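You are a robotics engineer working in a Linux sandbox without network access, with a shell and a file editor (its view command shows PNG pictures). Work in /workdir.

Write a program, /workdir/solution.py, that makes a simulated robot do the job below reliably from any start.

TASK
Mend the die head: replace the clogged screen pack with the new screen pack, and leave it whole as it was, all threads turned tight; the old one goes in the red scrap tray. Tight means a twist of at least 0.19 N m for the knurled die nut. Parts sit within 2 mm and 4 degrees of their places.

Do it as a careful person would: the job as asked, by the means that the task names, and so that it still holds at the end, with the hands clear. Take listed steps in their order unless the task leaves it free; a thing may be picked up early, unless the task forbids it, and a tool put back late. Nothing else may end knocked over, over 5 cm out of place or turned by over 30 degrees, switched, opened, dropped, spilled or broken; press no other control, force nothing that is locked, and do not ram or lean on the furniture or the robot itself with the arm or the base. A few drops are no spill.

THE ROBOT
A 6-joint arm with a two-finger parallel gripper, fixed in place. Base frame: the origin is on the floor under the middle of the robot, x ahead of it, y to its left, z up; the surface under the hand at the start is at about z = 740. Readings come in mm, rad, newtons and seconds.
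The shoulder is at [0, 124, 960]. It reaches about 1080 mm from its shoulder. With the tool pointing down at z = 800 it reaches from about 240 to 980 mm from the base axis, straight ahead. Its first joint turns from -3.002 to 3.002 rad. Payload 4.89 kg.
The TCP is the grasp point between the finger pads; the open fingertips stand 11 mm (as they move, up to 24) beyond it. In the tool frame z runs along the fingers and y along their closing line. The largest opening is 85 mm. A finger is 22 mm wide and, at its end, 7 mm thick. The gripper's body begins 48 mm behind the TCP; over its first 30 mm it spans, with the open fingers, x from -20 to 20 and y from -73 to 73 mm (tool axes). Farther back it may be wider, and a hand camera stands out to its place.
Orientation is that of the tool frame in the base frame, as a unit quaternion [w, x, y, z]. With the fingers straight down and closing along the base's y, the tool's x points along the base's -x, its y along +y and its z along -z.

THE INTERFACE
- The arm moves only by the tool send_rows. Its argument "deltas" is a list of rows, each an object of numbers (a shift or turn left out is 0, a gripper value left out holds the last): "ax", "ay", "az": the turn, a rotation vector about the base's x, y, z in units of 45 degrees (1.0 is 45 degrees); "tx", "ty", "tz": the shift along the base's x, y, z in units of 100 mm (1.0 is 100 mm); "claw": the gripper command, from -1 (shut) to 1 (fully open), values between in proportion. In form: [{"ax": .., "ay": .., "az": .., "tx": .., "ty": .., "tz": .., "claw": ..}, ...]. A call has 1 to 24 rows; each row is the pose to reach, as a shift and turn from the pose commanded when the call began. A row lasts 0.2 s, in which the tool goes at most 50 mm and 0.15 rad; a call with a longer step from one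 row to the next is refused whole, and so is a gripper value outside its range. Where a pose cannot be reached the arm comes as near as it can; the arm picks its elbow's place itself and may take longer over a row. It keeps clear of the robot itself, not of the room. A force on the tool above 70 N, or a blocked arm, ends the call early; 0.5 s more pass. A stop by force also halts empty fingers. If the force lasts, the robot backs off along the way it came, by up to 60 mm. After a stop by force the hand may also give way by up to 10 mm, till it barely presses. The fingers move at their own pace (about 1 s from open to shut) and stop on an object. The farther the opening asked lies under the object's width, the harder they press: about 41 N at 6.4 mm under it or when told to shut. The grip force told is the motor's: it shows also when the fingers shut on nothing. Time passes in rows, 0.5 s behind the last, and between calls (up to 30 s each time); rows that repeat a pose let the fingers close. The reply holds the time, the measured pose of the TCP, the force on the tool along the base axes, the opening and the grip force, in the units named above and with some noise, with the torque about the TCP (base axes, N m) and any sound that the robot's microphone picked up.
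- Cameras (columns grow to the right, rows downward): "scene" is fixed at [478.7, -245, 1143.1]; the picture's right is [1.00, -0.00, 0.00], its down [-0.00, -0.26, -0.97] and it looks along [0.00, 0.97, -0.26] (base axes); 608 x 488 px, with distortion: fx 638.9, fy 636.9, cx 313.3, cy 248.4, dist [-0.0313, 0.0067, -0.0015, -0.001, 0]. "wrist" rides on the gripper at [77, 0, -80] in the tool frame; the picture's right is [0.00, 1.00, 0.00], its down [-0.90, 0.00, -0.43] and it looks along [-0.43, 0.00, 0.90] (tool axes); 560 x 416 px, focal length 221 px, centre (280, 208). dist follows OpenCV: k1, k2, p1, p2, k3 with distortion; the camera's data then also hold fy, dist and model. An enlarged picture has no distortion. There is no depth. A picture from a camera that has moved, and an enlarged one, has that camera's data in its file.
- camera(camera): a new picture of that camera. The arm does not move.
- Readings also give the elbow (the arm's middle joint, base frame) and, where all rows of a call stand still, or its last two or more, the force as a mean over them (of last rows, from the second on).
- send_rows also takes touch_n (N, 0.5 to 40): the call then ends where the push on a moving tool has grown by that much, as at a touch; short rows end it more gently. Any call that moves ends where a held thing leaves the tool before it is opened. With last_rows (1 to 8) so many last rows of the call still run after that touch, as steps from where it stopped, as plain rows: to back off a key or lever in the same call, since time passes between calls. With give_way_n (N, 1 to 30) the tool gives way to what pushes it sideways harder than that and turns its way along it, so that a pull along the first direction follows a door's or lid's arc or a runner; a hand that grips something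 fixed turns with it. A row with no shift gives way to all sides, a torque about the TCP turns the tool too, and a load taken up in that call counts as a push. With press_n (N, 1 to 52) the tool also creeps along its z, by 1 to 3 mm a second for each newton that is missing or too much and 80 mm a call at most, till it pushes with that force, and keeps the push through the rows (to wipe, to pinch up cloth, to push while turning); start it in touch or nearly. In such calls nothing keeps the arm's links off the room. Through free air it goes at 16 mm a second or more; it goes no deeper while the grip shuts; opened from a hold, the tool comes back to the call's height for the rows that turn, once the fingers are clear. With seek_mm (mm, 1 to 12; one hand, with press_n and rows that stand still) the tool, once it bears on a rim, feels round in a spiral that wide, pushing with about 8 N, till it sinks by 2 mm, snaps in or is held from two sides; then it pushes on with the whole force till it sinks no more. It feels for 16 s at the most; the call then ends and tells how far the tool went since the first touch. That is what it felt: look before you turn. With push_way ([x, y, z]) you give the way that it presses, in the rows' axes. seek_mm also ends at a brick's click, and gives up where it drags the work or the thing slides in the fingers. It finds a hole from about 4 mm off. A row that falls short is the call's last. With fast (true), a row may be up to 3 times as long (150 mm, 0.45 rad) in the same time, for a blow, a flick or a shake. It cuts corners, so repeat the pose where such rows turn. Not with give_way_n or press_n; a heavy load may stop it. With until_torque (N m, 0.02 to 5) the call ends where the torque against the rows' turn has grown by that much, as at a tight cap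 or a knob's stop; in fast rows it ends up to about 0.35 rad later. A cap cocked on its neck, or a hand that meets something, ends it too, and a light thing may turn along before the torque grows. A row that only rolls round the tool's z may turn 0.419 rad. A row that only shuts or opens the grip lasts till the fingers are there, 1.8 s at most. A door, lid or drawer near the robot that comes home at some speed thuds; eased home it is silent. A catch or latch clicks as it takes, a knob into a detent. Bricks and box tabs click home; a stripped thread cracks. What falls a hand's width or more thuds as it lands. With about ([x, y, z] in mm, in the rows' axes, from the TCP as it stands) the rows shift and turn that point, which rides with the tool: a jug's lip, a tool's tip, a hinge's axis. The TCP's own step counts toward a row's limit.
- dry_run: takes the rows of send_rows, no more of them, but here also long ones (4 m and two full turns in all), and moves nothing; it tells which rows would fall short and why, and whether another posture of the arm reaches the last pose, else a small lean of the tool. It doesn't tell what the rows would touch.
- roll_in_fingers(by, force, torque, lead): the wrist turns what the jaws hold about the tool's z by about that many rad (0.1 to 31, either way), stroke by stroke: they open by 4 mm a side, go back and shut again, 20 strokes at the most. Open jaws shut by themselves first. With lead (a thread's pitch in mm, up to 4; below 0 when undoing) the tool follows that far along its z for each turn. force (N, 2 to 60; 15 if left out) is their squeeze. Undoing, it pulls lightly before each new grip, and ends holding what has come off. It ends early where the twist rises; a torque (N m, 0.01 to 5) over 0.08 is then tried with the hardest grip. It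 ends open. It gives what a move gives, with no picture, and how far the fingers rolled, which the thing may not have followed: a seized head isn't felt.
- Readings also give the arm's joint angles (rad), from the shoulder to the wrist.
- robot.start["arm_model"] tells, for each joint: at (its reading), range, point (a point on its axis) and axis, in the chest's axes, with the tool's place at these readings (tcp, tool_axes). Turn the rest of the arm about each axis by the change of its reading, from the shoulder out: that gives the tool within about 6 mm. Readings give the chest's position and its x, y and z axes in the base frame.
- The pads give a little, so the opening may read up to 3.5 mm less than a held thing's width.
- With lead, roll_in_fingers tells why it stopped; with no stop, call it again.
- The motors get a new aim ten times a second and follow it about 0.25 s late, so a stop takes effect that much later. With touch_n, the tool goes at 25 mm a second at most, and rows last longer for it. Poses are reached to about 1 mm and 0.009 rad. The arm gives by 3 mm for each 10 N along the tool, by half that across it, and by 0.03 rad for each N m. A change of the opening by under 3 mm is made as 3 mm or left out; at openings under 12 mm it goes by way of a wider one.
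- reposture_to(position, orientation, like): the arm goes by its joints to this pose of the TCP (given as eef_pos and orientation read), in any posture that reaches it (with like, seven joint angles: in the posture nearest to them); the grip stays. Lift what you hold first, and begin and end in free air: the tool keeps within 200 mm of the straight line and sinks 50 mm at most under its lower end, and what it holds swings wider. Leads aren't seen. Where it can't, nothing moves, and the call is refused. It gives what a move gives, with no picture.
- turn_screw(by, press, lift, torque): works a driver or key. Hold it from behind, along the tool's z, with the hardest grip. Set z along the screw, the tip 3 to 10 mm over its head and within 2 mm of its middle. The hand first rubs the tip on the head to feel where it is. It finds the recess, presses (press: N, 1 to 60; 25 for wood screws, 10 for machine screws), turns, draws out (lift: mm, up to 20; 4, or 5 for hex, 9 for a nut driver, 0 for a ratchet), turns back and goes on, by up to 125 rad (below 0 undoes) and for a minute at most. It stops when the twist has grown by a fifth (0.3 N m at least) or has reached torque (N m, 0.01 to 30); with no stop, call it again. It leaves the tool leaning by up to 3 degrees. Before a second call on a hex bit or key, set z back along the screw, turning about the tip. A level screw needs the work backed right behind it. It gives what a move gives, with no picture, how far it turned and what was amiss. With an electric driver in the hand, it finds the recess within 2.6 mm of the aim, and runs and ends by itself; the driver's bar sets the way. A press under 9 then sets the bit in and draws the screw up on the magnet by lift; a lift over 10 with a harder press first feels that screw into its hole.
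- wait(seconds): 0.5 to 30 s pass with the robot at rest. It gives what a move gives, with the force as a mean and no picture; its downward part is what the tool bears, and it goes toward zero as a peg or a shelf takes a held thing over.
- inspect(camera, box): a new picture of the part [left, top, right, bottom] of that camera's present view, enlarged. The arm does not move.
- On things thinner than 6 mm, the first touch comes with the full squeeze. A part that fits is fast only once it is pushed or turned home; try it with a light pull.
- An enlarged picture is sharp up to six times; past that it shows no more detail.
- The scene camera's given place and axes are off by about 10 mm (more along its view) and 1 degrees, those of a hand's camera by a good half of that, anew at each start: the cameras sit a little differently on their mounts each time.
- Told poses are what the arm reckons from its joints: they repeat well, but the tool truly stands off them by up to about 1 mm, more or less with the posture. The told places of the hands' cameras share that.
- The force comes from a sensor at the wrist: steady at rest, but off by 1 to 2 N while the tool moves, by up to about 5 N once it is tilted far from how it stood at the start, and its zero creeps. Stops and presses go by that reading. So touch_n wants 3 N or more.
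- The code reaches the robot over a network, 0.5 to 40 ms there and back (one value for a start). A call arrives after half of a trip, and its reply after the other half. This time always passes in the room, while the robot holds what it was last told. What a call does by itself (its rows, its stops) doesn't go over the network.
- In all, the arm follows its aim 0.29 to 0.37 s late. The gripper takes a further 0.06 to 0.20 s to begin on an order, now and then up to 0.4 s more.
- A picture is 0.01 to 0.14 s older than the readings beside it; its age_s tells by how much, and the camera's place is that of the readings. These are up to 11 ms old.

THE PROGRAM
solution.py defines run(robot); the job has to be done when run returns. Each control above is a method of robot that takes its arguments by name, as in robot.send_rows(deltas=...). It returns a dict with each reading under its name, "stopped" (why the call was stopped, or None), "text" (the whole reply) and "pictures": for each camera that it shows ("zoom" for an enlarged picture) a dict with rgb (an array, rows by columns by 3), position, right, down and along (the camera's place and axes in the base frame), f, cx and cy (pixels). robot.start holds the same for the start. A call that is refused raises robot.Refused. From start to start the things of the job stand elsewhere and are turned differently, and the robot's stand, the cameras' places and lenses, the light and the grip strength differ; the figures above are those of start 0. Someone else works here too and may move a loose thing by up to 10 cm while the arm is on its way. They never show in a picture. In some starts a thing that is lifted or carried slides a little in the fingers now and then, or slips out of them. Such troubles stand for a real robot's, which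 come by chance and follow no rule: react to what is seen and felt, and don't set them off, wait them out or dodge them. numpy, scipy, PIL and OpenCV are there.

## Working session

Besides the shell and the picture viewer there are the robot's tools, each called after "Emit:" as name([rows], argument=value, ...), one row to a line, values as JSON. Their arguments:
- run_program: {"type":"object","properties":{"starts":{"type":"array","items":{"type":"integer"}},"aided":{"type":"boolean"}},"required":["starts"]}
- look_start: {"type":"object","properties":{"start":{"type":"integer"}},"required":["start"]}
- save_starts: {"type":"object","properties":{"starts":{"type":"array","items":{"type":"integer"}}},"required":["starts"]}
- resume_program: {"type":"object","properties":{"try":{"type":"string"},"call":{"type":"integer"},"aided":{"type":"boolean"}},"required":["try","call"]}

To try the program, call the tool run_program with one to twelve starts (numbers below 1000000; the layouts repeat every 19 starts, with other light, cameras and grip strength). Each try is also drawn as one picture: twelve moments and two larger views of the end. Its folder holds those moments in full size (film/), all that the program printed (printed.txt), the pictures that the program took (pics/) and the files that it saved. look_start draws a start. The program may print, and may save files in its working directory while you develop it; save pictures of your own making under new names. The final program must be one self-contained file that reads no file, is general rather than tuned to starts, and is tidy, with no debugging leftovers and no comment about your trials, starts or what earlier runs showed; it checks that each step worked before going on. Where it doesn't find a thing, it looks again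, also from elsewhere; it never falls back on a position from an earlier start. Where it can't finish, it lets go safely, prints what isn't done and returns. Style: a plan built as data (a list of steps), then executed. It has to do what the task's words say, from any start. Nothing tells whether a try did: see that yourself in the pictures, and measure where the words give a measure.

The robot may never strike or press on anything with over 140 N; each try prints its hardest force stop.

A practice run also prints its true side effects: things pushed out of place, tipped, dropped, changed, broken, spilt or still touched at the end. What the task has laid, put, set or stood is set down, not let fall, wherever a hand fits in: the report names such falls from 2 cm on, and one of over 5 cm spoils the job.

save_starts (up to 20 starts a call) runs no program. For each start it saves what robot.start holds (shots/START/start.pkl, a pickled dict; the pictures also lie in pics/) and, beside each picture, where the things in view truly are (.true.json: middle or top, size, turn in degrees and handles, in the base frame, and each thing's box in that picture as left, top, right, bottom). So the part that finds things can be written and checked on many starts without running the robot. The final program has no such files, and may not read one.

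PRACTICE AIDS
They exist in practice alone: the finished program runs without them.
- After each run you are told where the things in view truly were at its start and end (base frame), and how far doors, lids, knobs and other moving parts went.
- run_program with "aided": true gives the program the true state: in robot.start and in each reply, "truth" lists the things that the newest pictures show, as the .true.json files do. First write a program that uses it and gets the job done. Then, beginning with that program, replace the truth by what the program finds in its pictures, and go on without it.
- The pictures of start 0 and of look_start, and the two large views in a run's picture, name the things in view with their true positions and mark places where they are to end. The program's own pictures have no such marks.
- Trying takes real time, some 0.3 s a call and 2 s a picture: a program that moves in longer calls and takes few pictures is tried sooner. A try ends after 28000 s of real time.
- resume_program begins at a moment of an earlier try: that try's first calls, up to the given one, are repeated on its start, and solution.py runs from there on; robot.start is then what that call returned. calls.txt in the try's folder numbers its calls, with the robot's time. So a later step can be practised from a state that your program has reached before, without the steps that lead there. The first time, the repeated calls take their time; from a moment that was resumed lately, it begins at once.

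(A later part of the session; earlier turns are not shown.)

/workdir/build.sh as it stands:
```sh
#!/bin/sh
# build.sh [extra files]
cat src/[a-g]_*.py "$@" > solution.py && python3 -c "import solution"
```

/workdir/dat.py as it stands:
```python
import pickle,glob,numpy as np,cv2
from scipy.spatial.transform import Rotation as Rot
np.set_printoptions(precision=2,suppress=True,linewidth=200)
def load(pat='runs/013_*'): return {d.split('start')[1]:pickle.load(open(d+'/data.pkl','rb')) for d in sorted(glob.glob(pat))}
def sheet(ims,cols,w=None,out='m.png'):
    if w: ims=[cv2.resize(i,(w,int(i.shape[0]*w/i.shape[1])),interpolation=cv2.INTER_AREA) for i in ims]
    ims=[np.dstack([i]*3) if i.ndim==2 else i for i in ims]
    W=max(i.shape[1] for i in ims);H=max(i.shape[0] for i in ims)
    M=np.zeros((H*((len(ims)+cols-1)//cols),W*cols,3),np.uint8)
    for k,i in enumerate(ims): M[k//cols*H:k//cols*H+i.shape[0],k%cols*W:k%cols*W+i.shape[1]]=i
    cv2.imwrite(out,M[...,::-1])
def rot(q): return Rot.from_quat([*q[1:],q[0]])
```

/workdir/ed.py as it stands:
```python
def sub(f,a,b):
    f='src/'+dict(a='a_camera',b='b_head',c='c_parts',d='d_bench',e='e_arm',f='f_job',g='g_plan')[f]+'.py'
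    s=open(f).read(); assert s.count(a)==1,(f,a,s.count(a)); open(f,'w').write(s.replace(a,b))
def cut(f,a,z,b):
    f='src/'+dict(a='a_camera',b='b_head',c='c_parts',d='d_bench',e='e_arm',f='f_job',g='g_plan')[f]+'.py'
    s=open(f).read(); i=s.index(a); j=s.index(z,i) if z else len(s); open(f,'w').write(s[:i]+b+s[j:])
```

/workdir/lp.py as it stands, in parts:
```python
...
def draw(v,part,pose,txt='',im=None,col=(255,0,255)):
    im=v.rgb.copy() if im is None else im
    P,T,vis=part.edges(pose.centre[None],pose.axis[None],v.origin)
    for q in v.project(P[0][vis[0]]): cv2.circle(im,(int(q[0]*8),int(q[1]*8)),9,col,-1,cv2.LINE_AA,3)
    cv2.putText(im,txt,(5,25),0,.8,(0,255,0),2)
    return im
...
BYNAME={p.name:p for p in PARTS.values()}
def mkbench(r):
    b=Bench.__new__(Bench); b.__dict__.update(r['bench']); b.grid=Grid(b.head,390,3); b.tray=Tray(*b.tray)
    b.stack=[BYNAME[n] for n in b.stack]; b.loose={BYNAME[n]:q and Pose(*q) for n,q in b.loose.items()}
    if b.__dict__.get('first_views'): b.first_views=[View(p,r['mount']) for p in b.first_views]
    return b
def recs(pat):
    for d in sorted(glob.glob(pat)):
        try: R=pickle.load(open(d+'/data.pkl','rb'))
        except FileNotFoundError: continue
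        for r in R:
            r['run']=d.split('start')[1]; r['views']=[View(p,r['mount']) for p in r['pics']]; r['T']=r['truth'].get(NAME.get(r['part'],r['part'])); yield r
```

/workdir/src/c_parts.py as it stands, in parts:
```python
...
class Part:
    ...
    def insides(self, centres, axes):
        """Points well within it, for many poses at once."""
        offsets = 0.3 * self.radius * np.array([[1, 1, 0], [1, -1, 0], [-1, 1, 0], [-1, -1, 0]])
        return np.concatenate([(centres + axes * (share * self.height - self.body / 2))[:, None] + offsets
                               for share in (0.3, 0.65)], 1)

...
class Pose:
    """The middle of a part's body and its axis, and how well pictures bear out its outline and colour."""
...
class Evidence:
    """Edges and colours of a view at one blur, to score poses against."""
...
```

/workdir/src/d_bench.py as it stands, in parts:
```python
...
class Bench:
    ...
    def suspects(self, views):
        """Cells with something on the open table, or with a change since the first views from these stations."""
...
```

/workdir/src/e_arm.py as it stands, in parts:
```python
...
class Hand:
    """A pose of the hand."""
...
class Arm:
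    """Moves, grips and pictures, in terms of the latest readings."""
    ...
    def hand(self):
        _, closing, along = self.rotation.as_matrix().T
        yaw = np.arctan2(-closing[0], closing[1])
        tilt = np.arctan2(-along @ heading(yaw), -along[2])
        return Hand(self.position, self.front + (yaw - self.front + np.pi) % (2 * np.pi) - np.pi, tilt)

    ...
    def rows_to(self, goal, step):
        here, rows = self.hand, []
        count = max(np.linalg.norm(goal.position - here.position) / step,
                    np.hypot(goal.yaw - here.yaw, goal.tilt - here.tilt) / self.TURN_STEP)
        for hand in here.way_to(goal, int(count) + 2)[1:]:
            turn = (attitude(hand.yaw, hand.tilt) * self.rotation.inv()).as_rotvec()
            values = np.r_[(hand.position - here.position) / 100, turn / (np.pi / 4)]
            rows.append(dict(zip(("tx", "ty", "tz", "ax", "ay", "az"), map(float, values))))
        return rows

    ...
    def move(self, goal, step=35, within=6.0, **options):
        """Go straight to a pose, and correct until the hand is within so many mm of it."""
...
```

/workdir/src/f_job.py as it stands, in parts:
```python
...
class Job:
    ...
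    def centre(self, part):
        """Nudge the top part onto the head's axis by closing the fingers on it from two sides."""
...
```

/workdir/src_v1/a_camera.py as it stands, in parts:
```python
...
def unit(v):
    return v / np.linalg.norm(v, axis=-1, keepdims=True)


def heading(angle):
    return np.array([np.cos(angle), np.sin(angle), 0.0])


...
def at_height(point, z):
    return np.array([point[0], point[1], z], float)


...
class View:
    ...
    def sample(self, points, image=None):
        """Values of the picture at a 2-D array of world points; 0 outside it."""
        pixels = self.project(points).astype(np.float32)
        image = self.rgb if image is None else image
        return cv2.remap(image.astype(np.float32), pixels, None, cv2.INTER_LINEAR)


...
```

Emit:
run_program(starts=[4013,4015,4016,4017,4018,4019,4020,4021], aided=true)

```text
start 4013: the program ran to its end; ended at 750 s after 513 calls; force stops 0; side effects: none; picture: runs/020_start4013/film.png
truly, at the start (base frame, mm): new screen pack middle [728.0, 494.0, 748.0], turned 27.0 degrees; brass die middle [690.0, 596.0, 848.0], turned -45.0 degrees; knurled die nut middle [690.0, 596.0, 811.0], turned -45.0 degrees; die scrap top [549.0, 685.0, 744.0], turned -74.0 degrees
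truly, at the end (base frame, mm): new screen pack middle [728.0, 494.0, 748.0], turned 27.0 degrees; breaker plate middle [675.0, 490.0, 749.0], turned 57.0 degrees; flow cone middle [786.0, 539.0, 750.0], turned 106.0 degrees; brass die middle [615.0, 530.0, 758.0], turned 45.0 degrees; knurled die nut middle [822.0, 477.0, 777.0], turned -60.0 degrees; clogged screen pack middle [655.0, 709.0, 748.0], turned -32.0 degrees; die scrap top [549.0, 686.0, 744.0], turned -74.0 degrees; red scrap tray middle [549.0, 686.0, 755.0], turned -74.0 degrees; die head leaflet middle [843.0, 708.0, 873.0], turned -47.0 degrees; white sensor lead middle [385.0, 927.0, 743.0]; yellow sensor lead middle [311.0, 853.0, 743.0]; empty spool middle [894.0, 1012.0, 963.0], turned -45.0 degrees
take off the breaker plate: a move was stopped: sabotage
put the clogged screen pack in the scrap tray: a move was stopped: stopped in row 5: the held thing left the tool; the commanded pose is now the measured one
put the clogged screen pack in the scrap tray: a place to look from is out of reach
put the clogged screen pack in the scrap tray: a place to look from is out of reach
put the clogged screen pack in the scrap tray: a place to look from is out of reach
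put the clogged screen pack in the scrap tray: the clogged screen pack is no longer where it was seen
put the clogged screen pack in the scrap tray: the arm does not get to its pose
put the clogged screen pack in the scrap tray: the arm does not get to its pose
put the clogged screen pack in the scrap tray: the arm does not get to its pose
put the clogged screen pack in the scrap tray: the arm does not get to its pose
put the clogged screen pack in the scrap tray: the arm does not get to its pose
put the clogged screen pack in the scrap tray: the arm does not get to its pose
put the clogged screen pack in the scrap tray: the arm does not get to its pose
NOT DONE: put the clogged screen pack in the scrap tray; seat the new screen pack; seat the breaker plate; seat the flow cone; seat the brass die; seat the die nut; tighten the die nut; look the work over with the hand clear

start 4015: the program ran to its end; ended at 1156 s after 720 calls; force stops 0; side effects: none; picture: runs/020_start4015/film.png
truly, at the start (base frame, mm): new screen pack middle [591.0, 489.0, 748.0], turned 60.0 degrees; brass die middle [620.0, 596.0, 848.0], turned -45.0 degrees; knurled die nut middle [620.0, 596.0, 811.0], turned -45.0 degrees; die scrap top [468.0, 651.0, 744.0], turned -29.0 degrees
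truly, at the end (base frame, mm): new screen pack middle [620.0, 596.0, 796.0], turned -60.0 degrees; breaker plate middle [620.0, 597.0, 810.0], turned -60.0 degrees; flow cone middle [620.0, 597.0, 824.0], turned -45.0 degrees; brass die middle [620.0, 597.0, 848.0], turned -1.0 degrees; knurled die nut middle [527.0, 691.0, 777.0], turned -30.0 degrees; clogged screen pack middle [415.0, 675.0, 752.0], turned -12.0 degrees; die scrap top [414.0, 674.0, 744.0], turned -12.0 degrees; red scrap tray middle [414.0, 674.0, 755.0], turned -12.0 degrees; die head leaflet middle [758.0, 703.0, 873.0], turned -42.0 degrees; white sensor lead middle [314.0, 927.0, 743.0]; yellow sensor lead middle [240.0, 853.0, 743.0]; empty spool middle [823.0, 1012.0, 963.0], turned -45.0 degrees
take off the die nut: a move was stopped: sabotage
have the loose parts found and standing: a place to look from is out of reach
have the loose parts found and standing: a place to look from is out of reach
have the loose parts found and standing: a place to look from is out of reach
have the loose parts found and standing: a place to look from is out of reach
seat the brass die: the brass die is no longer where it was seen
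have the loose parts found and standing: a place to look from is out of reach
seat the die nut: a move was stopped: sabotage
regroup: a move was stopped: stopped in row 3: the force on the tool changed by as much as was asked; the commanded pose now lies on the row's line, as far along as the tool got
regroup: a move was stopped: stopped in row 3: the force on the tool changed by as much as was asked; the commanded pose now lies on the row's line, as far along as the tool got
regroup: a move was stopped: stopped in row 3: the force on the tool changed by as much as was asked; the commanded pose now lies on the row's line, as far along as the tool got
regroup: a move was stopped: stopped in row 3: the force on the tool changed by as much as was asked; the commanded pose now lies on the row's line, as far along as the tool got
NOT DONE: seat the die nut; tighten the die nut; look the work over with the hand clear

start 4016: the program ran to its end; ended at 1061 s after 712 calls; force stops 0; side effects: none; picture: runs/020_start4016/film.png
truly, at the start (base frame, mm): new screen pack middle [712.0, 484.0, 748.0], turned 1.0 degrees; brass die middle [690.0, 596.0, 848.0], turned -45.0 degrees; knurled die nut middle [690.0, 596.0, 811.0], turned -45.0 degrees; die scrap top [552.0, 694.0, 744.0], turned -58.0 degrees
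truly, at the end (base frame, mm): new screen pack middle [714.0, 468.0, 748.0], turned -11.0 degrees; breaker plate middle [769.0, 522.0, 749.0], turned 135.0 degrees; flow cone middle [652.0, 495.0, 750.0], turned 15.0 degrees; brass die middle [597.0, 549.0, 758.0], turned 12.0 degrees; knurled die nut middle [804.0, 458.0, 777.0], turned -45.0 degrees; clogged screen pack middle [552.0, 694.0, 752.0], turned -58.0 degrees; die scrap top [552.0, 694.0, 744.0], turned -58.0 degrees; red scrap tray middle [552.0, 694.0, 755.0], turned -58.0 degrees; die head leaflet middle [821.0, 697.0, 873.0], turned -49.0 degrees; white sensor lead middle [385.0, 927.0, 743.0]; yellow sensor lead middle [311.0, 853.0, 743.0]; empty spool middle [894.0, 1012.0, 963.0], turned -45.0 degrees
have the loose parts found and standing: a place to look from is out of reach
have the loose parts found and standing: a place to look from is out of reach
have the loose parts found and standing: a place to look from is out of reach
have the loose parts found and standing: a place to look from is out of reach
take off the brass die: a move was stopped: sabotage
have the loose parts found and standing: a place to look from is out of reach
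have the loose parts found and standing: a place to look from is out of reach
seat the new screen pack: a move was stopped: sabotage
have the loose parts found and standing: a place to look from is out of reach
seat the new screen pack: a move was stopped: sabotage
regroup: the fingers met nothing on the head
have the loose parts found and standing: a place to look from is out of reach
NOT DONE: have the loose parts found and standing; seat the new screen pack; seat the breaker plate; seat the flow cone; seat the brass die; seat the die nut; tighten the die nut; look the work over with the hand clear

start 4017: the program ran to its end; ended at 1230 s after 724 calls; force stops 0; side effects: none; picture: runs/020_start4017/film.png
truly, at the start (base frame, mm): new screen pack middle [649.0, 565.0, 748.0], turned -84.0 degrees; brass die middle [549.0, 667.0, 848.0], turned -45.0 degrees; knurled die nut middle [549.0, 667.0, 811.0], turned -45.0 degrees; die scrap top [392.0, 804.0, 744.0], turned -31.0 degrees
truly, at the end (base frame, mm): new screen pack middle [549.0, 667.0, 796.0], turned 98.0 degrees; brass die middle [549.0, 667.0, 848.0], turned -66.0 degrees; knurled die nut middle [549.0, 667.0, 811.0], turned 134.0 degrees; clogged screen pack middle [391.0, 802.0, 752.0], turned -31.0 degrees; die scrap top [392.0, 804.0, 744.0], turned -31.0 degrees; die head leaflet middle [713.0, 772.0, 873.0], turned -43.0 degrees; red scrap tray middle [392.0, 804.0, 755.0], turned -31.0 degrees
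take off the die nut: a move was stopped: sabotage
take off the flow cone: a move was stopped: sabotage
regroup: a move was stopped: stopped in row 4: the force on the tool changed by as much as was asked; the commanded pose now lies on the row's line, as far along as the tool got
seat the new screen pack: a move was stopped: sabotage
nut tightened to 0.55 N m
done: the die head is whole, with the new screen pack in it

start 4018: the program ran to its end; ended at 1294 s after 669 calls; force stops 0; side effects: none; picture: runs/020_start4018/film.png
truly, at the start (base frame, mm): new screen pack middle [627.0, 455.0, 748.0], turned -31.0 degrees; brass die middle [584.0, 561.0, 848.0], turned -45.0 degrees; knurled die nut middle [584.0, 561.0, 811.0], turned -45.0 degrees
truly, at the end (base frame, mm): 
take off the die nut: a move was stopped: sabotage
have the loose parts found and standing: a place to look from is out of reach
have the loose parts found and standing: a move was stopped: stopped in row 17: the force on the tool changed by as much as was asked; the commanded pose now lies on the row's line, as far along as the tool got
have the loose parts found and standing: the die nut is no longer where it was seen
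have the loose parts found and standing: a place to look from is out of reach
have the loose parts found and standing: a move was stopped: sabotage
have the loose parts found and standing: a place to look from is out of reach
have the loose parts found and standing: a place to look from is out of reach
have the loose parts found and standing: the die nut is no longer where it was seen
have the loose parts found and standing: the die nut is no longer where it was seen
have the loose parts found and standing: the die nut is no longer where it was seen
NOT DONE: have the loose parts found and standing; take off the brass die; take off the flow cone; take off the breaker plate; put the clogged screen pack in the scrap tray; seat the new screen pack; seat the breaker plate; seat the flow cone; seat the brass die; seat the die nut; tighten the die nut; look the work over with the hand clear

start 4019: the program ran to its end; ended at 1478 s after 918 calls; force stops 0; side effects: none; picture: runs/020_start4019/film.png
truly, at the start (base frame, mm): new screen pack middle [673.0, 524.0, 748.0], turned -156.0 degrees; brass die middle [549.0, 667.0, 848.0], turned -45.0 degrees; knurled die nut middle [549.0, 667.0, 811.0], turned -45.0 degrees
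truly, at the end (base frame, mm): brass die middle [549.0, 666.0, 848.0], turned -46.0 degrees; knurled die nut middle [549.0, 667.0, 811.0], turned 149.0 degrees; clogged screen pack middle [383.0, 781.0, 752.0], turned -22.0 degrees; die scrap top [382.0, 782.0, 744.0], turned -20.0 degrees; die head leaflet middle [701.0, 781.0, 873.0], turned -42.0 degrees; red scrap tray middle [382.0, 782.0, 755.0], turned -20.0 degrees
have the loose parts found and standing: a place to look from is out of reach
have the loose parts found and standing: a place to look from is out of reach
seat the new screen pack: a move was stopped: sabotage
have the loose parts found and standing: a place to look from is out of reach
have the loose parts found and standing: a place to look from is out of reach
seat the new screen pack: a move was stopped: sabotage
have the loose parts found and standing: a move was stopped: sabotage
nut tightened to 0.46 N m
done: the die head is whole, with the new screen pack in it

start 4020: the program ran to its end; ended at 1151 s after 684 calls; force stops 0; side effects: none; picture: runs/020_start4020/film.png
truly, at the start (base frame, mm): new screen pack middle [747.0, 564.0, 748.0], turned 80.0 degrees; brass die middle [655.0, 632.0, 848.0], turned -45.0 degrees; knurled die nut middle [655.0, 632.0, 811.0], turned -45.0 degrees; die scrap top [445.0, 740.0, 744.0], turned -59.0 degrees; red scrap tray middle [445.0, 740.0, 755.0], turned -59.0 degrees
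truly, at the end (base frame, mm): new screen pack middle [655.0, 632.0, 796.0], turned -120.0 degrees; breaker plate middle [655.0, 632.0, 810.0], turned -30.0 degrees; flow cone middle [391.0, 849.0, 754.0], turned -18.0 degrees; brass die middle [580.0, 566.0, 758.0], turned 45.0 degrees; knurled die nut middle [697.0, 484.0, 777.0], turned -89.0 degrees; clogged screen pack middle [443.0, 738.0, 752.0], turned -58.0 degrees; die scrap top [442.0, 738.0, 744.0], turned -56.0 degrees; die head leaflet middle [786.0, 739.0, 873.0], turned -46.0 degrees; red scrap tray middle [442.0, 738.0, 755.0], turned -56.0 degrees
seat the flow cone: a move was stopped: sabotage
have the loose parts found and standing: the flow cone is not in the fingers
have the loose parts found and standing: a place to look from is out of reach
have the loose parts found and standing: a place to look from is out of reach
have the loose parts found and standing: a move was stopped: stopped in row 2: the held thing left the tool; the commanded pose is now the measured one
have the loose parts found and standing: a move was stopped: stopped in row 13: the force on the tool changed by as much as was asked; the commanded pose now lies on the row's line, as far along as the tool got
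have the loose parts found and standing: a move was stopped: stopped in row 13: the force on the tool changed by as much as was asked; the commanded pose now lies on the row's line, as far along as the tool got
have the loose parts found and standing: a move was stopped: stopped in row 2: the held thing left the tool; the commanded pose is now the measured one
have the loose parts found and standing: a move was stopped: stopped in row 13: the force on the tool changed by as much as was asked; the commanded pose now lies on the row's line, as far along as the tool got
have the loose parts found and standing: a move was stopped: stopped in row 13: the force on the tool changed by as much as was asked; the commanded pose now lies on the row's line, as far along as the tool got
have the loose parts found and standing: a move was stopped: stopped in row 13: the force on the tool changed by as much as was asked; the commanded pose now lies on the row's line, as far along as the tool got
have the loose parts found and standing: a move was stopped: stopped in row 13: the force on the tool changed by as much as was asked; the commanded pose now lies on the row's line, as far along as the tool got
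NOT DONE: have the loose parts found and standing; seat the flow cone; seat the brass die; seat the die nut; tighten the die nut; look the work over with the hand clear

start 4021: the program ran to its end; ended at 940 s after 688 calls; force stops 0; side effects: none; picture: runs/020_start4021/film.png
truly, at the start (base frame, mm): new screen pack middle [609.0, 648.0, 748.0], turned 46.0 degrees; brass die middle [690.0, 596.0, 848.0], turned -45.0 degrees; knurled die nut middle [690.0, 596.0, 811.0], turned -45.0 degrees; die scrap top [550.0, 715.0, 744.0], turned -45.0 degrees
truly, at the end (base frame, mm): new screen pack middle [609.0, 648.0, 748.0], turned 46.0 degrees; breaker plate middle [655.0, 456.0, 756.0], turned 14.0 degrees; flow cone middle [571.0, 585.0, 750.0], turned 16.0 degrees; brass die middle [621.0, 523.0, 758.0], turned 46.0 degrees; knurled die nut middle [787.0, 504.0, 777.0], turned -69.0 degrees; clogged screen pack middle [691.0, 596.0, 796.0], turned -45.0 degrees; die scrap top [550.0, 715.0, 744.0], turned -45.0 degrees; red scrap tray middle [550.0, 715.0, 755.0], turned -45.0 degrees; die head leaflet middle [832.0, 711.0, 873.0], turned -47.0 degrees; white sensor lead middle [385.0, 927.0, 743.0]; yellow sensor lead middle [311.0, 853.0, 743.0]; empty spool middle [894.0, 1012.0, 963.0], turned -45.0 degrees
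have the loose parts found and standing: a place to look from is out of reach
have the loose parts found and standing: a place to look from is out of reach
have the loose parts found and standing: a place to look from is out of reach
take off the die nut: a move was stopped: sabotage
take off the breaker plate: a move was stopped: sabotage
have the loose parts found and standing: a place to look from is out of reach
have the loose parts found and standing: a place to look from is out of reach
have the loose parts found and standing: a place to look from is out of reach
have the loose parts found and standing: a place to look from is out of reach
have the loose parts found and standing: a place to look from is out of reach
have the loose parts found and standing: a place to look from is out of reach
have the loose parts found and standing: a place to look from is out of reach
NOT DONE: have the loose parts found and standing; put the clogged screen pack in the scrap tray; seat the new screen pack; seat the breaker plate; seat the flow cone; seat the brass die; seat the die nut; tighten the die nut; look the work over with the hand clear
```

```bash
cd /workdir; grep MISHAP runs/020_start4021/log.txt | head -4 | cut -c1-220;  grep MISHAP runs/020_start4019/log.txt | head -2 | cut -c1-220; grep -n "" runs/020_start4021/calls.txt | sed -n 20,42p | cut -c1-60 | tr '\n' ';'; cat > /tmp/x.py <<'E'
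def run(robot):
    arm=Arm(robot); arm.front=np.radians(45); print(arm.hand, robot.start['joint angles'] if 'joint angles' in robot.start else list(robot.start))
    for r,z,yaw in ((900,950,-45),(900,950,45),(900,950,135),(800,950,135),(960,950,45)):
        h=Hand(at_height(r*heading(0.7),z),np.radians(yaw))
        print(r,z,yaw,robot.dry_run(deltas=arm.rows_to(h,500)[-24:])['text'][:420])
E
./build.sh /tmp/x.py
```

```text
  30.0 MISHAP Mishap('a place to look from is out of reach') Hand([634.  668.3 950.2] -45 0) w 85.2 ['stand_up', 'survey', 'view_from', 'within_reach']
  44.0 MISHAP Mishap('a place to look from is out of reach') Hand([633.8 668.1 949.9] -45 -0) w 85.2 ['stand_up', 'survey', 'view_from', 'within_reach']
  57.9 MISHAP Mishap('a place to look from is out of reach') Hand([633.9 668.  950. ] -45 0) w 85.2 ['stand_up', 'survey', 'view_from', 'within_reach']
 258.1 MISHAP Mishap('a move was stopped: sabotage') Hand([690.2 597.9 936. ] -45 0) w 38.4 ['<lambda>', 'take_off', 'park', '_set_down', 'set_down', 'descend', '_c', 'carry', 'move']
  30.1 MISHAP Mishap('a place to look from is out of reach') Hand([492.7 736.9 949.9] -46 0) w 85.3 ['stand_up', 'survey', 'view_from', 'within_reach']
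  44.0 MISHAP Mishap('a place to look from is out of reach') Hand([492.8 736.7 949.3] -45 0) w 85.3 ['stand_up', 'survey', 'view_from', 'within_reach']
20:20 23.6 s dry_run;21:21 24.6 s send_rows;22:22 24.7 s camera;23:23 24.8 s dry_run;24:24 26.4 s send_rows;25:25 26.5 s camera;26:26 26.5 s dry_run;27:27 30.0 s send_rows;28:28 30.0 s camera;29:29 30.1 s dry_run;30:30 30.1 s dry_run;31:31 30.2 s dry_run;32:32 30.2 s dry_run;33:33 30.2 s dry_run;34:34 30.3 s dry_run;35:35 30.3 s dry_run;36:36 30.4 s dry_run;37:37 30.4 s dry_run;38:38 30.5 s dry_run;39:39 33.0 s wait;40:40 34.1 s send_rows;41:41 35.1 s send_rows;42:42 35.2 s dry_run;
```

```bash
cd /workdir; cat > /tmp/x.py <<'E'
def run(robot):
    arm=Arm(robot); arm.front=np.radians(45)
    arm.move(Hand(np.array([500,500,1000.]),np.radians(-45)))
    for r,z,yaw in ((800,950,125),(800,950,140),(980,950,45)):
        h=Hand(at_height(r*heading(0.7),z),np.radians(yaw))
        rows=arm.rows_to(h,500)[-24:]
        print(r,z,yaw,robot.dry_run(deltas=rows)['text'][:330])
    for yaw in (140,180):
        print('one',robot.dry_run(deltas=[dict(tx=1.1,az=(yaw+45)/45)])['text'][:330])
E
./build.sh /tmp/x.py
```

```text
(no output)
```

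Emit:
run_program(starts=[0], aided=true)

```text
start 0: the program ran to its end; ended at 2 s after 6 calls; force stops 0; side effects: none; picture: runs/021_start0/film.png
truly, at the start (base frame, mm): new screen pack middle [472.0, 507.0, 748.0], turned 119.0 degrees; brass die middle [584.0, 561.0, 848.0], turned -45.0 degrees; knurled die nut middle [584.0, 561.0, 811.0], turned -45.0 degrees; die scrap top [408.0, 652.0, 744.0], turned -30.0 degrees
truly, at the end (base frame, mm): new screen pack middle [472.0, 507.0, 748.0], turned 119.0 degrees; brass die middle [584.0, 561.0, 848.0], turned -45.0 degrees; knurled die nut middle [584.0, 561.0, 811.0], turned -45.0 degrees; die scrap top [408.0, 652.0, 744.0], turned -30.0 degrees; red scrap tray middle [408.0, 652.0, 755.0], turned -30.0 degrees; die head leaflet middle [702.0, 685.0, 873.0], turned -43.0 degrees
800 950 125 every row is in reach
800 950 140 would fall short: row 24 (row 24: joint 6 at its end (1 is at the shoulder); short by 2.0 mm and 1.344 rad; another posture of the arm reaches the last pose)
980 950 45 would fall short: row 12, 13 (row 12: joint 3 at its end (1 is at the shoulder); short by 23.0 mm and 0.122 rad; no clear posture reaches the last pose from here; it does with the tool turned by [0.367, -0.367, 0.0] rad about the base axes)
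one every row is in reach
one every row is in reach
```

```bash
cd /workdir; python3 - <<'E'
from ed import *
sub('e','''            values = np.r_[(hand.position - here''','''            if turn[2] * (hand.yaw - here.yaw) < -1:        # past half a turn
                turn -= 2 * np.pi * unit(turn)
            values = np.r_[(hand.position - here''')
E
cat > lg.sh <<'E'
#!/bin/sh
# lg.sh dir from-pattern count
grep -v "roll\|out of reach\|STEP" runs/$1/log.txt | sed -n "/$2/,\$p" | head -$3 | sed "s/a move was stopped: stopped in//; s/; the commanded pose.*')/')/; s/the force on the tool changed by as much as was asked/TOUCH/; s/'<lambda>', //; s/( *) //; s/  */ /g; s/Mishap//; s/(\[[^P]*\])) ->/ ->/" | cut -c1-${4:-170}
E
chmod +x lg.sh; ./lg.sh 020_start4013 "left the tool" 14; echo; ./lg.sh 020_start4015 "SABOT" 8;  ./lg.sh 020_start4015 "lastlook die nut" 6 230; echo; ./lg.sh 020_start4016 "SABOTAGE new" 22 | grep -v "search\|exam\|grasp"
```

```text
 474.2 MISHAP (' row 5: the held thing left the tool') Hand([651.5 633.9 829.2] -44 0) w 24.0 ['scrap', '_set_down', 'set_down', 'descend', '_c', 'carry', 'move']
 511.5 feel (886.00) -> 793.20
 572.9 search (clogged screen pack ()) -> Pose([632.5 657. 746. ] tilt 0 az 0 s 0.49*1.00)
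 579.9 examine (clogged screen pack Pose([632.5 657. 746. ] tilt 0 az 0 s 0.49*1.00)) -> Pose([633.3 659.9 746. ] tilt 0 az 0 s 0.68*0.92)
 579.9 best_grasp (clogged screen pack) -> (Hand([628.7 661.1 768.3] -15 -15) Hold([ 1.2 -0. 22.8] [-0.26 0. -0.97]))
 605.1 lastlook clogged screen pack shift [ 2.8 -4.92 0. ] s 0.09
 605.1 MISHAP ('the clogged screen pack is no longer where it was seen') Hand([629. 661.4 769.2] -15 -15) w 46.0 ['scrap', 'take']
 630.6 search (clogged screen pack ()) -> Pose([653.5 708. 746. ] tilt 0 az 0 s 0.55*1.00)
 636.8 examine (clogged screen pack Pose([653.5 708. 746. ] tilt 0 az 0 s 0.55*1.00)) -> Pose([654.1 709.4 746. ] tilt 0 az 0 s 0.72*0.91)
 636.8 best_grasp (clogged screen pack) -> (Hand([654.1 709.4 766.3] 30 0) Hold([ 0. 0. 20.3] [-0. 0. -1.]))
 655.9 MISHAP ('the arm does not get to its pose') Hand([641.4 709.5 857.9] 32 -1) w 46.0 ['scrap', 'take', 'descend', 'hover', 'move']
 663.7 best_grasp (clogged screen pack) -> (Hand([654.1 709.4 766.3] 30 0) Hold([ 0. 0. 20.3] [-0. 0. -1.]))
 670.6 MISHAP ('the arm does not get to its pose') Hand([651.1 701.3 854.9] 31 -1) w 46.0 ['scrap', 'take', 'descend', 'hover', 'move']
 678.0 best_grasp (clogged screen pack) -> (Hand([654.1 709.4 766.3] 30 0) Hold([ 0. 0. 20.3] [-0. 0. -1.]))

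 214.5 SABOTAGE die nut [-44. 43. 84.]
 214.5 set_down die nut Hand([715.9 503. 801.3] 105 0) off [-157.38 92.81 22.72] F [-0.1, 0.7, -0.2]
 216.2 MISHAP ('a move was stopped: sabotage') Hand([558.6 595.9 824.3] 0 0) w 38.0 ['take_off', 'park', '_set_down', 'set_down', 'descend', '_c', 'carry', 'move']
 246.2 feel (921.00) -> 866.20
 264.7 feel (868.00 28) -> 840.50
 299.0 search (die nut ()) -> Pose([535.9 656. 763.2] tilt 90 az 120 s 0.45*1.00)
 334.6 examine (die nut Pose([535.9 656. 763.2] tilt 90 az 120 s 0.45*1.00)) -> Pose([535.6 655.9 763.2] tilt 90 az 122 s 0.40*0.95)
 334.6 search (die nut  -> Pose([556.9 692. 763.2] tilt 90 az 40 s 0.24*1.00)
 467.8 lastlook die nut shift [-1.36 -3.32 0. ] s 0.30
 476.3 parking ((0.79)) -> ([706.88 493.99 740. ] Hand([715. 485.8 788.6] -45 45))
 497.5 set_down die nut Hand([715. 485.8 788.6] -45 45) off [ 0.34 -0.29 -3.71] F [0.2, -0.5, -1.9]
 563.3 search (die nut ()) -> Pose([706.9 491. 777. ] tilt 0 az 0 s 0.65*1.00)
 598.0 examine (die nut Pose([706.9 491. 777. ] tilt 0 az 0 s 0.65*1.00)) -> Pose([706.7 493.3 777. ] tilt 0 az 0 s 0.49*0.99)
 628.9 parking ((0.00)) -> ([535.88 538.99 740. ] Hand([535.9 539. 766.3] 45 0))

 652.5 SABOTAGE new screen pack [-36. -53. 50.]
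 652.5 set_down new screen pack Hand([690.1 596.5 814.3] -45 0) off [ 12.21 -62.73 -24.5 ] F [0.2, -0.1, 0.2]
 653.9 MISHAP ('a move was stopped: sabotage') Hand([702.3 533.8 789.8] 102 -0) w 23.5 ['seat', '_set_down', 'set_down', 'descend', '_c', 'carry', 'move']
 688.7 feel (886.00) -> 793.30
 785.8 lastlook new screen pack shift [-0.01 -0.27 0. ] s 0.72
 791.3 parking ((-0.26)) -> ([732.09 440.53 740. ] Hand([728.7 437.2 768.3] 45 -15))
 803.2 set_down new screen pack Hand([728.7 437.2 768.3] 45 -15) off [0.55 0.53 1.88] F [-0.2, 0.5, 0.8]
 882.3 lastlook new screen pack shift [-0.08 -0.22 0. ] s 0.65
 899.4 SABOTAGE new screen pack [-42. 34. 50.]
 899.4 set_down new screen pack Hand([690.1 596.5 814.3] -45 0) off [-53.79 -5.53 -24.7 ] F [0.5, -0.9, -0.3]
 900.9 MISHAP ('a move was stopped: sabotage') Hand([636.3 591. 789.6] 5 0) w 24.4 ['seat', '_set_down', 'set_down', 'descend', '_c', 'carry', 'move']
 934.4 MISHAP ('the fingers met nothing on the head') Hand([690.2 596.5 816.6] 45 0) w 0.0 ['regroup', 'take_stock', 'g', 'feel']
1019.0 lastlook new screen pack shift [ 0.01 -0.09 0. ] s 0.60
```

```bash
cd /workdir; ./lg.sh 020_start4018 "SABOT" 36 150| grep -v "search"; echo; ./lg.sh 020_start4020 "SABOT" 30 150 | grep -v search
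```

```text
 213.8 SABOTAGE die nut [ 1. 61. 107.]
 213.8 set_down die nut Hand([436.8 558.2 801.3] 15 0) off [104.15 46.66 45.82] F [0.2, -0.3, 0.4]
 215.3 MISHAP ('a move was stopped: sabotage') Hand([541. 604.9 847. ] -45 -0) w 38.4 ['take_off', 'park', '_set_down', 'set_down', 'descend', '_c', '
 246.7 feel (921.00) -> 866.10
 261.7 feel (868.00 28) -> 841.30
 331.6 examine (die nut Pose([484.8 675.2 763.2] tilt 90 az 88 s 0.56*1.00)) -> Pose([484.9 676.1 763.2] tilt 90 az 87 s 0.55*0.98)
 346.5 best_grasp (die nut) -> (Hand([484.9 676.1 779.5] -93 0) Hold([ 0. 0. 16.3] [ 1. -0. -0.]))
 359.2 MISHAP (" row 17: TOUCH; the commanded pose now lies on the row's line, as far along as the tool got") Hand([485.5 675.9 782.7] -93 0) w 60.3 [
 374.0 best_grasp (die nut) -> (Hand([484.2 664.6 774.7] -93 45) Hold([-0. 0. 16.3] [ 0.71 -0. 0.71]))
 388.1 lastlook die nut shift [-0.11 -0.31 0. ] s 0.32
 394.6 parking ((0.79 -0.79 0.79)) -> ([436.85 567.24 740. ] Hand([439.8 578.4 774.7] 75 45))
 412.4 set_down die nut Hand([439.8 578.4 774.7] 75 45) off [-0.14 -0.06 0.39] F [1.3, -2.2, -2.8]
 471.2 examine (die nut Pose([436.8 564.2 763.2] tilt 90 az -104 s 0.49*1.00)) -> Pose([435.7 566.1 763.2] tilt 90 az 75 s 0.40*0.98)
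 506.0 examine (die nut Pose([424.8 531.2 763.2] tilt 90 az -136 s 0.29*1.00)) -> Pose([428. 543.1 755. ] tilt 103 az -108 s 0.19*1.00)
 541.4 examine (die nut Pose([526.8 429.2 763.2] tilt 90 az -136 s 0.25*1.00)) -> Pose([515. 432.8 752.8] tilt 77 az 45 s 0.25*0.87)
 576.4 examine (die nut Pose([571.8 384.2 763.2] tilt 90 az -136 s 0.23*1.00)) -> Pose([577. 368.2 755.9] tilt 106 az -135 s 0.25*0.78)
 593.4 best_grasp (die nut) -> (Hand([438.7 577.2 774.7] 75 45) Hold([ 0. -0. 16.3] [-0.71 0. -0.71]))
 608.0 lastlook die nut shift [-0.08 0.64 0. ] s 0.23
 608.0 MISHAP ('the die nut is no longer where it was seen') Hand([438.3 577.4 775.1] 75 45) w 60.0 ['stand_up', 'take_off', 'take']
 683.7 examine (die nut Pose([436.8 564.2 763.2] tilt 90 az -104 s 0.48*1.00)) -> Pose([435.9 566.3 763.2] tilt 90 az 74 s 0.41*0.98)
 718.5 examine (die nut Pose([442.8 540.2 763.2] tilt 90 az -104 s 0.26*1.00)) -> Pose([436.5 566.3 761.8] tilt 90 az -105 s 0.45*0.98)
 753.9 examine (die nut Pose([523.8 432.2 763.2] tilt 90 az -136 s 0.25*1.00)) -> Pose([511.7 432.8 757. ] tilt 106 az -135 s 0.25*0.88)
 788.7 examine (die nut Pose([418.8 537.2 763.2] tilt 90 az -136 s 0.24*1.00)) -> Pose([436.6 566.4 761.5] tilt 89 az -106 s 0.44*0.98)
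 802.9 best_grasp (die nut) -> (Hand([433.5 555.2 773.3] 75 -45) Hold([ 0. 0. 16.3] [ 0.7 -0. -0.71]))
 817.9 lastlook die nut shift [3.33 2.72 0. ] s 0.34
 826.6 parking ((0.79)) -> ([499.85 486.24 740. ] Hand([508. 478.1 788.7] -45 45))
 830.7 SABOTAGE die nut [-109. 68. 85.]

 571.9 SABOTAGE flow cone [ 0. 0. 114.]
 571.9 set_down flow cone Hand([654.4 632.1 840.3] -45 0) off [-0.06 0.34 14.2 ] F [0.2, 1.1, 0.7]
 573.4 MISHAP ('a move was stopped: sabotage') Hand([654.3 632.4 854.5] -45 0) w 24.2 ['seat', '_set_down', 'set_down', 'descend', '_c', 'carry', 'mov
 605.6 feel (886.00) -> 818.80
 647.3 examine (flow cone Pose([615.4 602.1 756. ] tilt 90 az 40 s 0.35*1.00)) -> Pose([617.2 602.1 750.3] tilt 67 az 45 s 0.39*0.97)
 681.0 examine (flow cone Pose([390.4 848.1 756. ] tilt 90 az 80 s 0.32*1.00)) -> Pose([392.2 850.4 753.9] tilt 139 az -134 s 0.67*0.32)
 711.6 examine (flow cone Pose([633.4 584.1 756. ] tilt 90 az 60 s 0.30*1.00)) -> Pose([619.6 596.9 754.7] tilt 66 az 45 s 0.40*0.97)
 737.7 examine (flow cone Pose([654.4 596.1 764. ] tilt 90 az 100 s 0.23*1.00)) -> Pose([625.6 593.1 752.8] tilt 71 az 46 s 0.38*0.95)
 751.8 best_grasp (flow cone) -> (Hand([619.6 596.9 773. ] 45 0) Hold([ 0. 0. 18.3] [-0.92 0. -0.4 ]))
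 764.1 lastlook flow cone shift [-1.37 5.97 0. ] s 0.30
 770.4 MISHAP ('the flow cone is not in the fingers') Hand([614.6 600.5 773.7] 45 0) w 24.6 ['stand_up', 'take_off', 'take', 'check_hold']
 799.0 feel (886.00) -> 818.80
 865.6 examine (flow cone Pose([390.4 848.1 756. ] tilt 90 az 80 s 0.35*1.00)) -> Pose([397.2 865.5 751.4] tilt 122 az -114 s 0.27*0.94)
 895.0 examine (flow cone Pose([615.4 602.1 756. ] tilt 90 az 40 s 0.34*1.00)) -> Pose([617.5 604.9 747.5] tilt 69 az 37 s 0.37*0.96)
 924.0 examine (flow cone Pose([633.4 584.1 756. ] tilt 90 az 60 s 0.29*1.00)) -> Pose([618.5 600.8 749.6] tilt 67 az 44 s 0.39*0.96)
 950.8 examine (flow cone Pose([654.4 596.1 764. ] tilt 90 az 100 s 0.22*1.00)) -> Pose([626.4 592.8 751.9] tilt 72 az 45 s 0.37*0.94)
 965.5 best_grasp (flow cone) -> (Hand([609.3 591.8 763.9] 44 -45) Hold([ 1. 0. 19.3] [-0.93 0. 0.37]))
 983.5 MISHAP (' row 2: the held thing left the tool') Hand([607.8 590.6 766.8] 45 -45) w 42.5 ['stand_up', 'take_off', 'take', 'descend', 'move']
 996.8 best_grasp (flow cone) -> (Hand([609.3 591.8 763.9] 44 -45) Hold([ 1. 0. 19.3] [-0.93 0. 0.37]))
1006.0 MISHAP (" row 13: TOUCH; the commanded pose now lies on the row's line, as far along as the tool got") Hand([609.9 591.2 768.3] 45 -45) w 46.0 
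1018.6 best_grasp (flow cone) -> (Hand([609.3 591.8 763.9] 44 -45) Hold([ 1. 0. 19.3] [-0.93 0. 0.37]))
1028.2 MISHAP (" row 13: TOUCH; the commanded pose now lies on the row's line, as far along as the tool got") Hand([609.3 591.4 767.8] 45 -45) w 46.0 
```

```bash
cd /workdir; ./lg.sh 020_start4015 "seat" 0; grep -v roll runs/020_start4015/log.txt | tail -12 | grep -v STEP | head -5| cut -c1-60,190-290; cat > t11.py <<'E'
from lp import *
import sys
def show(run,idx,w=300):
    R=[r for r in recs('runs/'+run) if r['kind']=='examine']; ims=[]
    for t in idx:
        r=min(R,key=lambda r:abs(r['t']-t)); p=BYNAME[r['part']]; q=Pose(*r['out'][:2]); b=mkbench(r)
        print(t,r['T'] and (r['T']['centre'],r['T']['tilt'],r['T']['yaw']),[Evidence(v,q.centre,1,b.colour).view.sample(p.insides(q.centre[None],q.axis[None]),Evidence(v,q.centre,1,b.colour).tint).mean(1)[0] for v in r['views']])
        ims+=[draw(v,p,q) for v in r['views']]
    return ims
if __name__=='__main__':
    ims=show('020_start4020',[647,681])+show('020_start4018',[471])
    r=[r for r in recs('runs/020_start4020') if r['kind']=='search'][1]; b=mkbench(r); m=b.suspects(r['views'])
    im=r['views'][0].sample(b.grid.points).astype(np.uint8); im[m]=im[m]//2+np.uint8([120,0,120])
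    ims+=[cv2.resize(im[::-1,::-1],(400,400))[50:350],r['views'][1].rgb,cv2.imread(sorted(glob.glob('runs/020_start4015/film/*'))[-1])[...,::-1]]
    sheet(ims,3,400)
E
python3 t11.py; ls runs/020_start4015/film | tail -4
```

```text
1121.4 parking ((0.00)) -> ([607.88 457.99 740.  ] Hand([607
1125.5 MISHAP Mishap("a move was stopped: stopped in row 3: t") Hand([608.1 458.2 824.8] 74 -0) w 45.2 ['regroup', 'park', '_set_down', 'set_down', 'descend', 'm
1129.1 parking ((0.00)) -> ([688.88 385.99 740.  ] Hand([688
1133.3 MISHAP Mishap("a move was stopped: stopped in row 3: t") Hand([688.6 386.  824.9] 105 -0) w 45.2 ['regroup', 'park', '_set_down', 'set_down', 'descend', '
1137.0 parking ((0.00)) -> ([526.88 529.99 740.  ] Hand([526
647 ([391.0, 849.0, 754.0], 139, -18.0) [array([-0.92, -0.08, -0.  ], dtype=float32), array([-0.93, -0.09, -0.01], dtype=float32), array([-1.03, -0.06, -0.  ], dtype=float32)]
681 ([391.0, 849.0, 754.0], 139, -18.0) [array([-1.54, -0.11, -0.05], dtype=float32), array([-1.61, -0.13, -0.06], dtype=float32), array([-1.55, -0.09, -0.04], dtype=float32)]
471 ([437.0, 566.0, 763.0], 90, 165.0) [array([ 0.1 , -0.28, -0.03], dtype=float32), array([-0.06, -0.28, -0.02], dtype=float32), array([ 0.  , -0.28, -0.03], dtype=float32)]
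08_694s.png
09_855s.png
10_1005s.png
11_1156s.png
```

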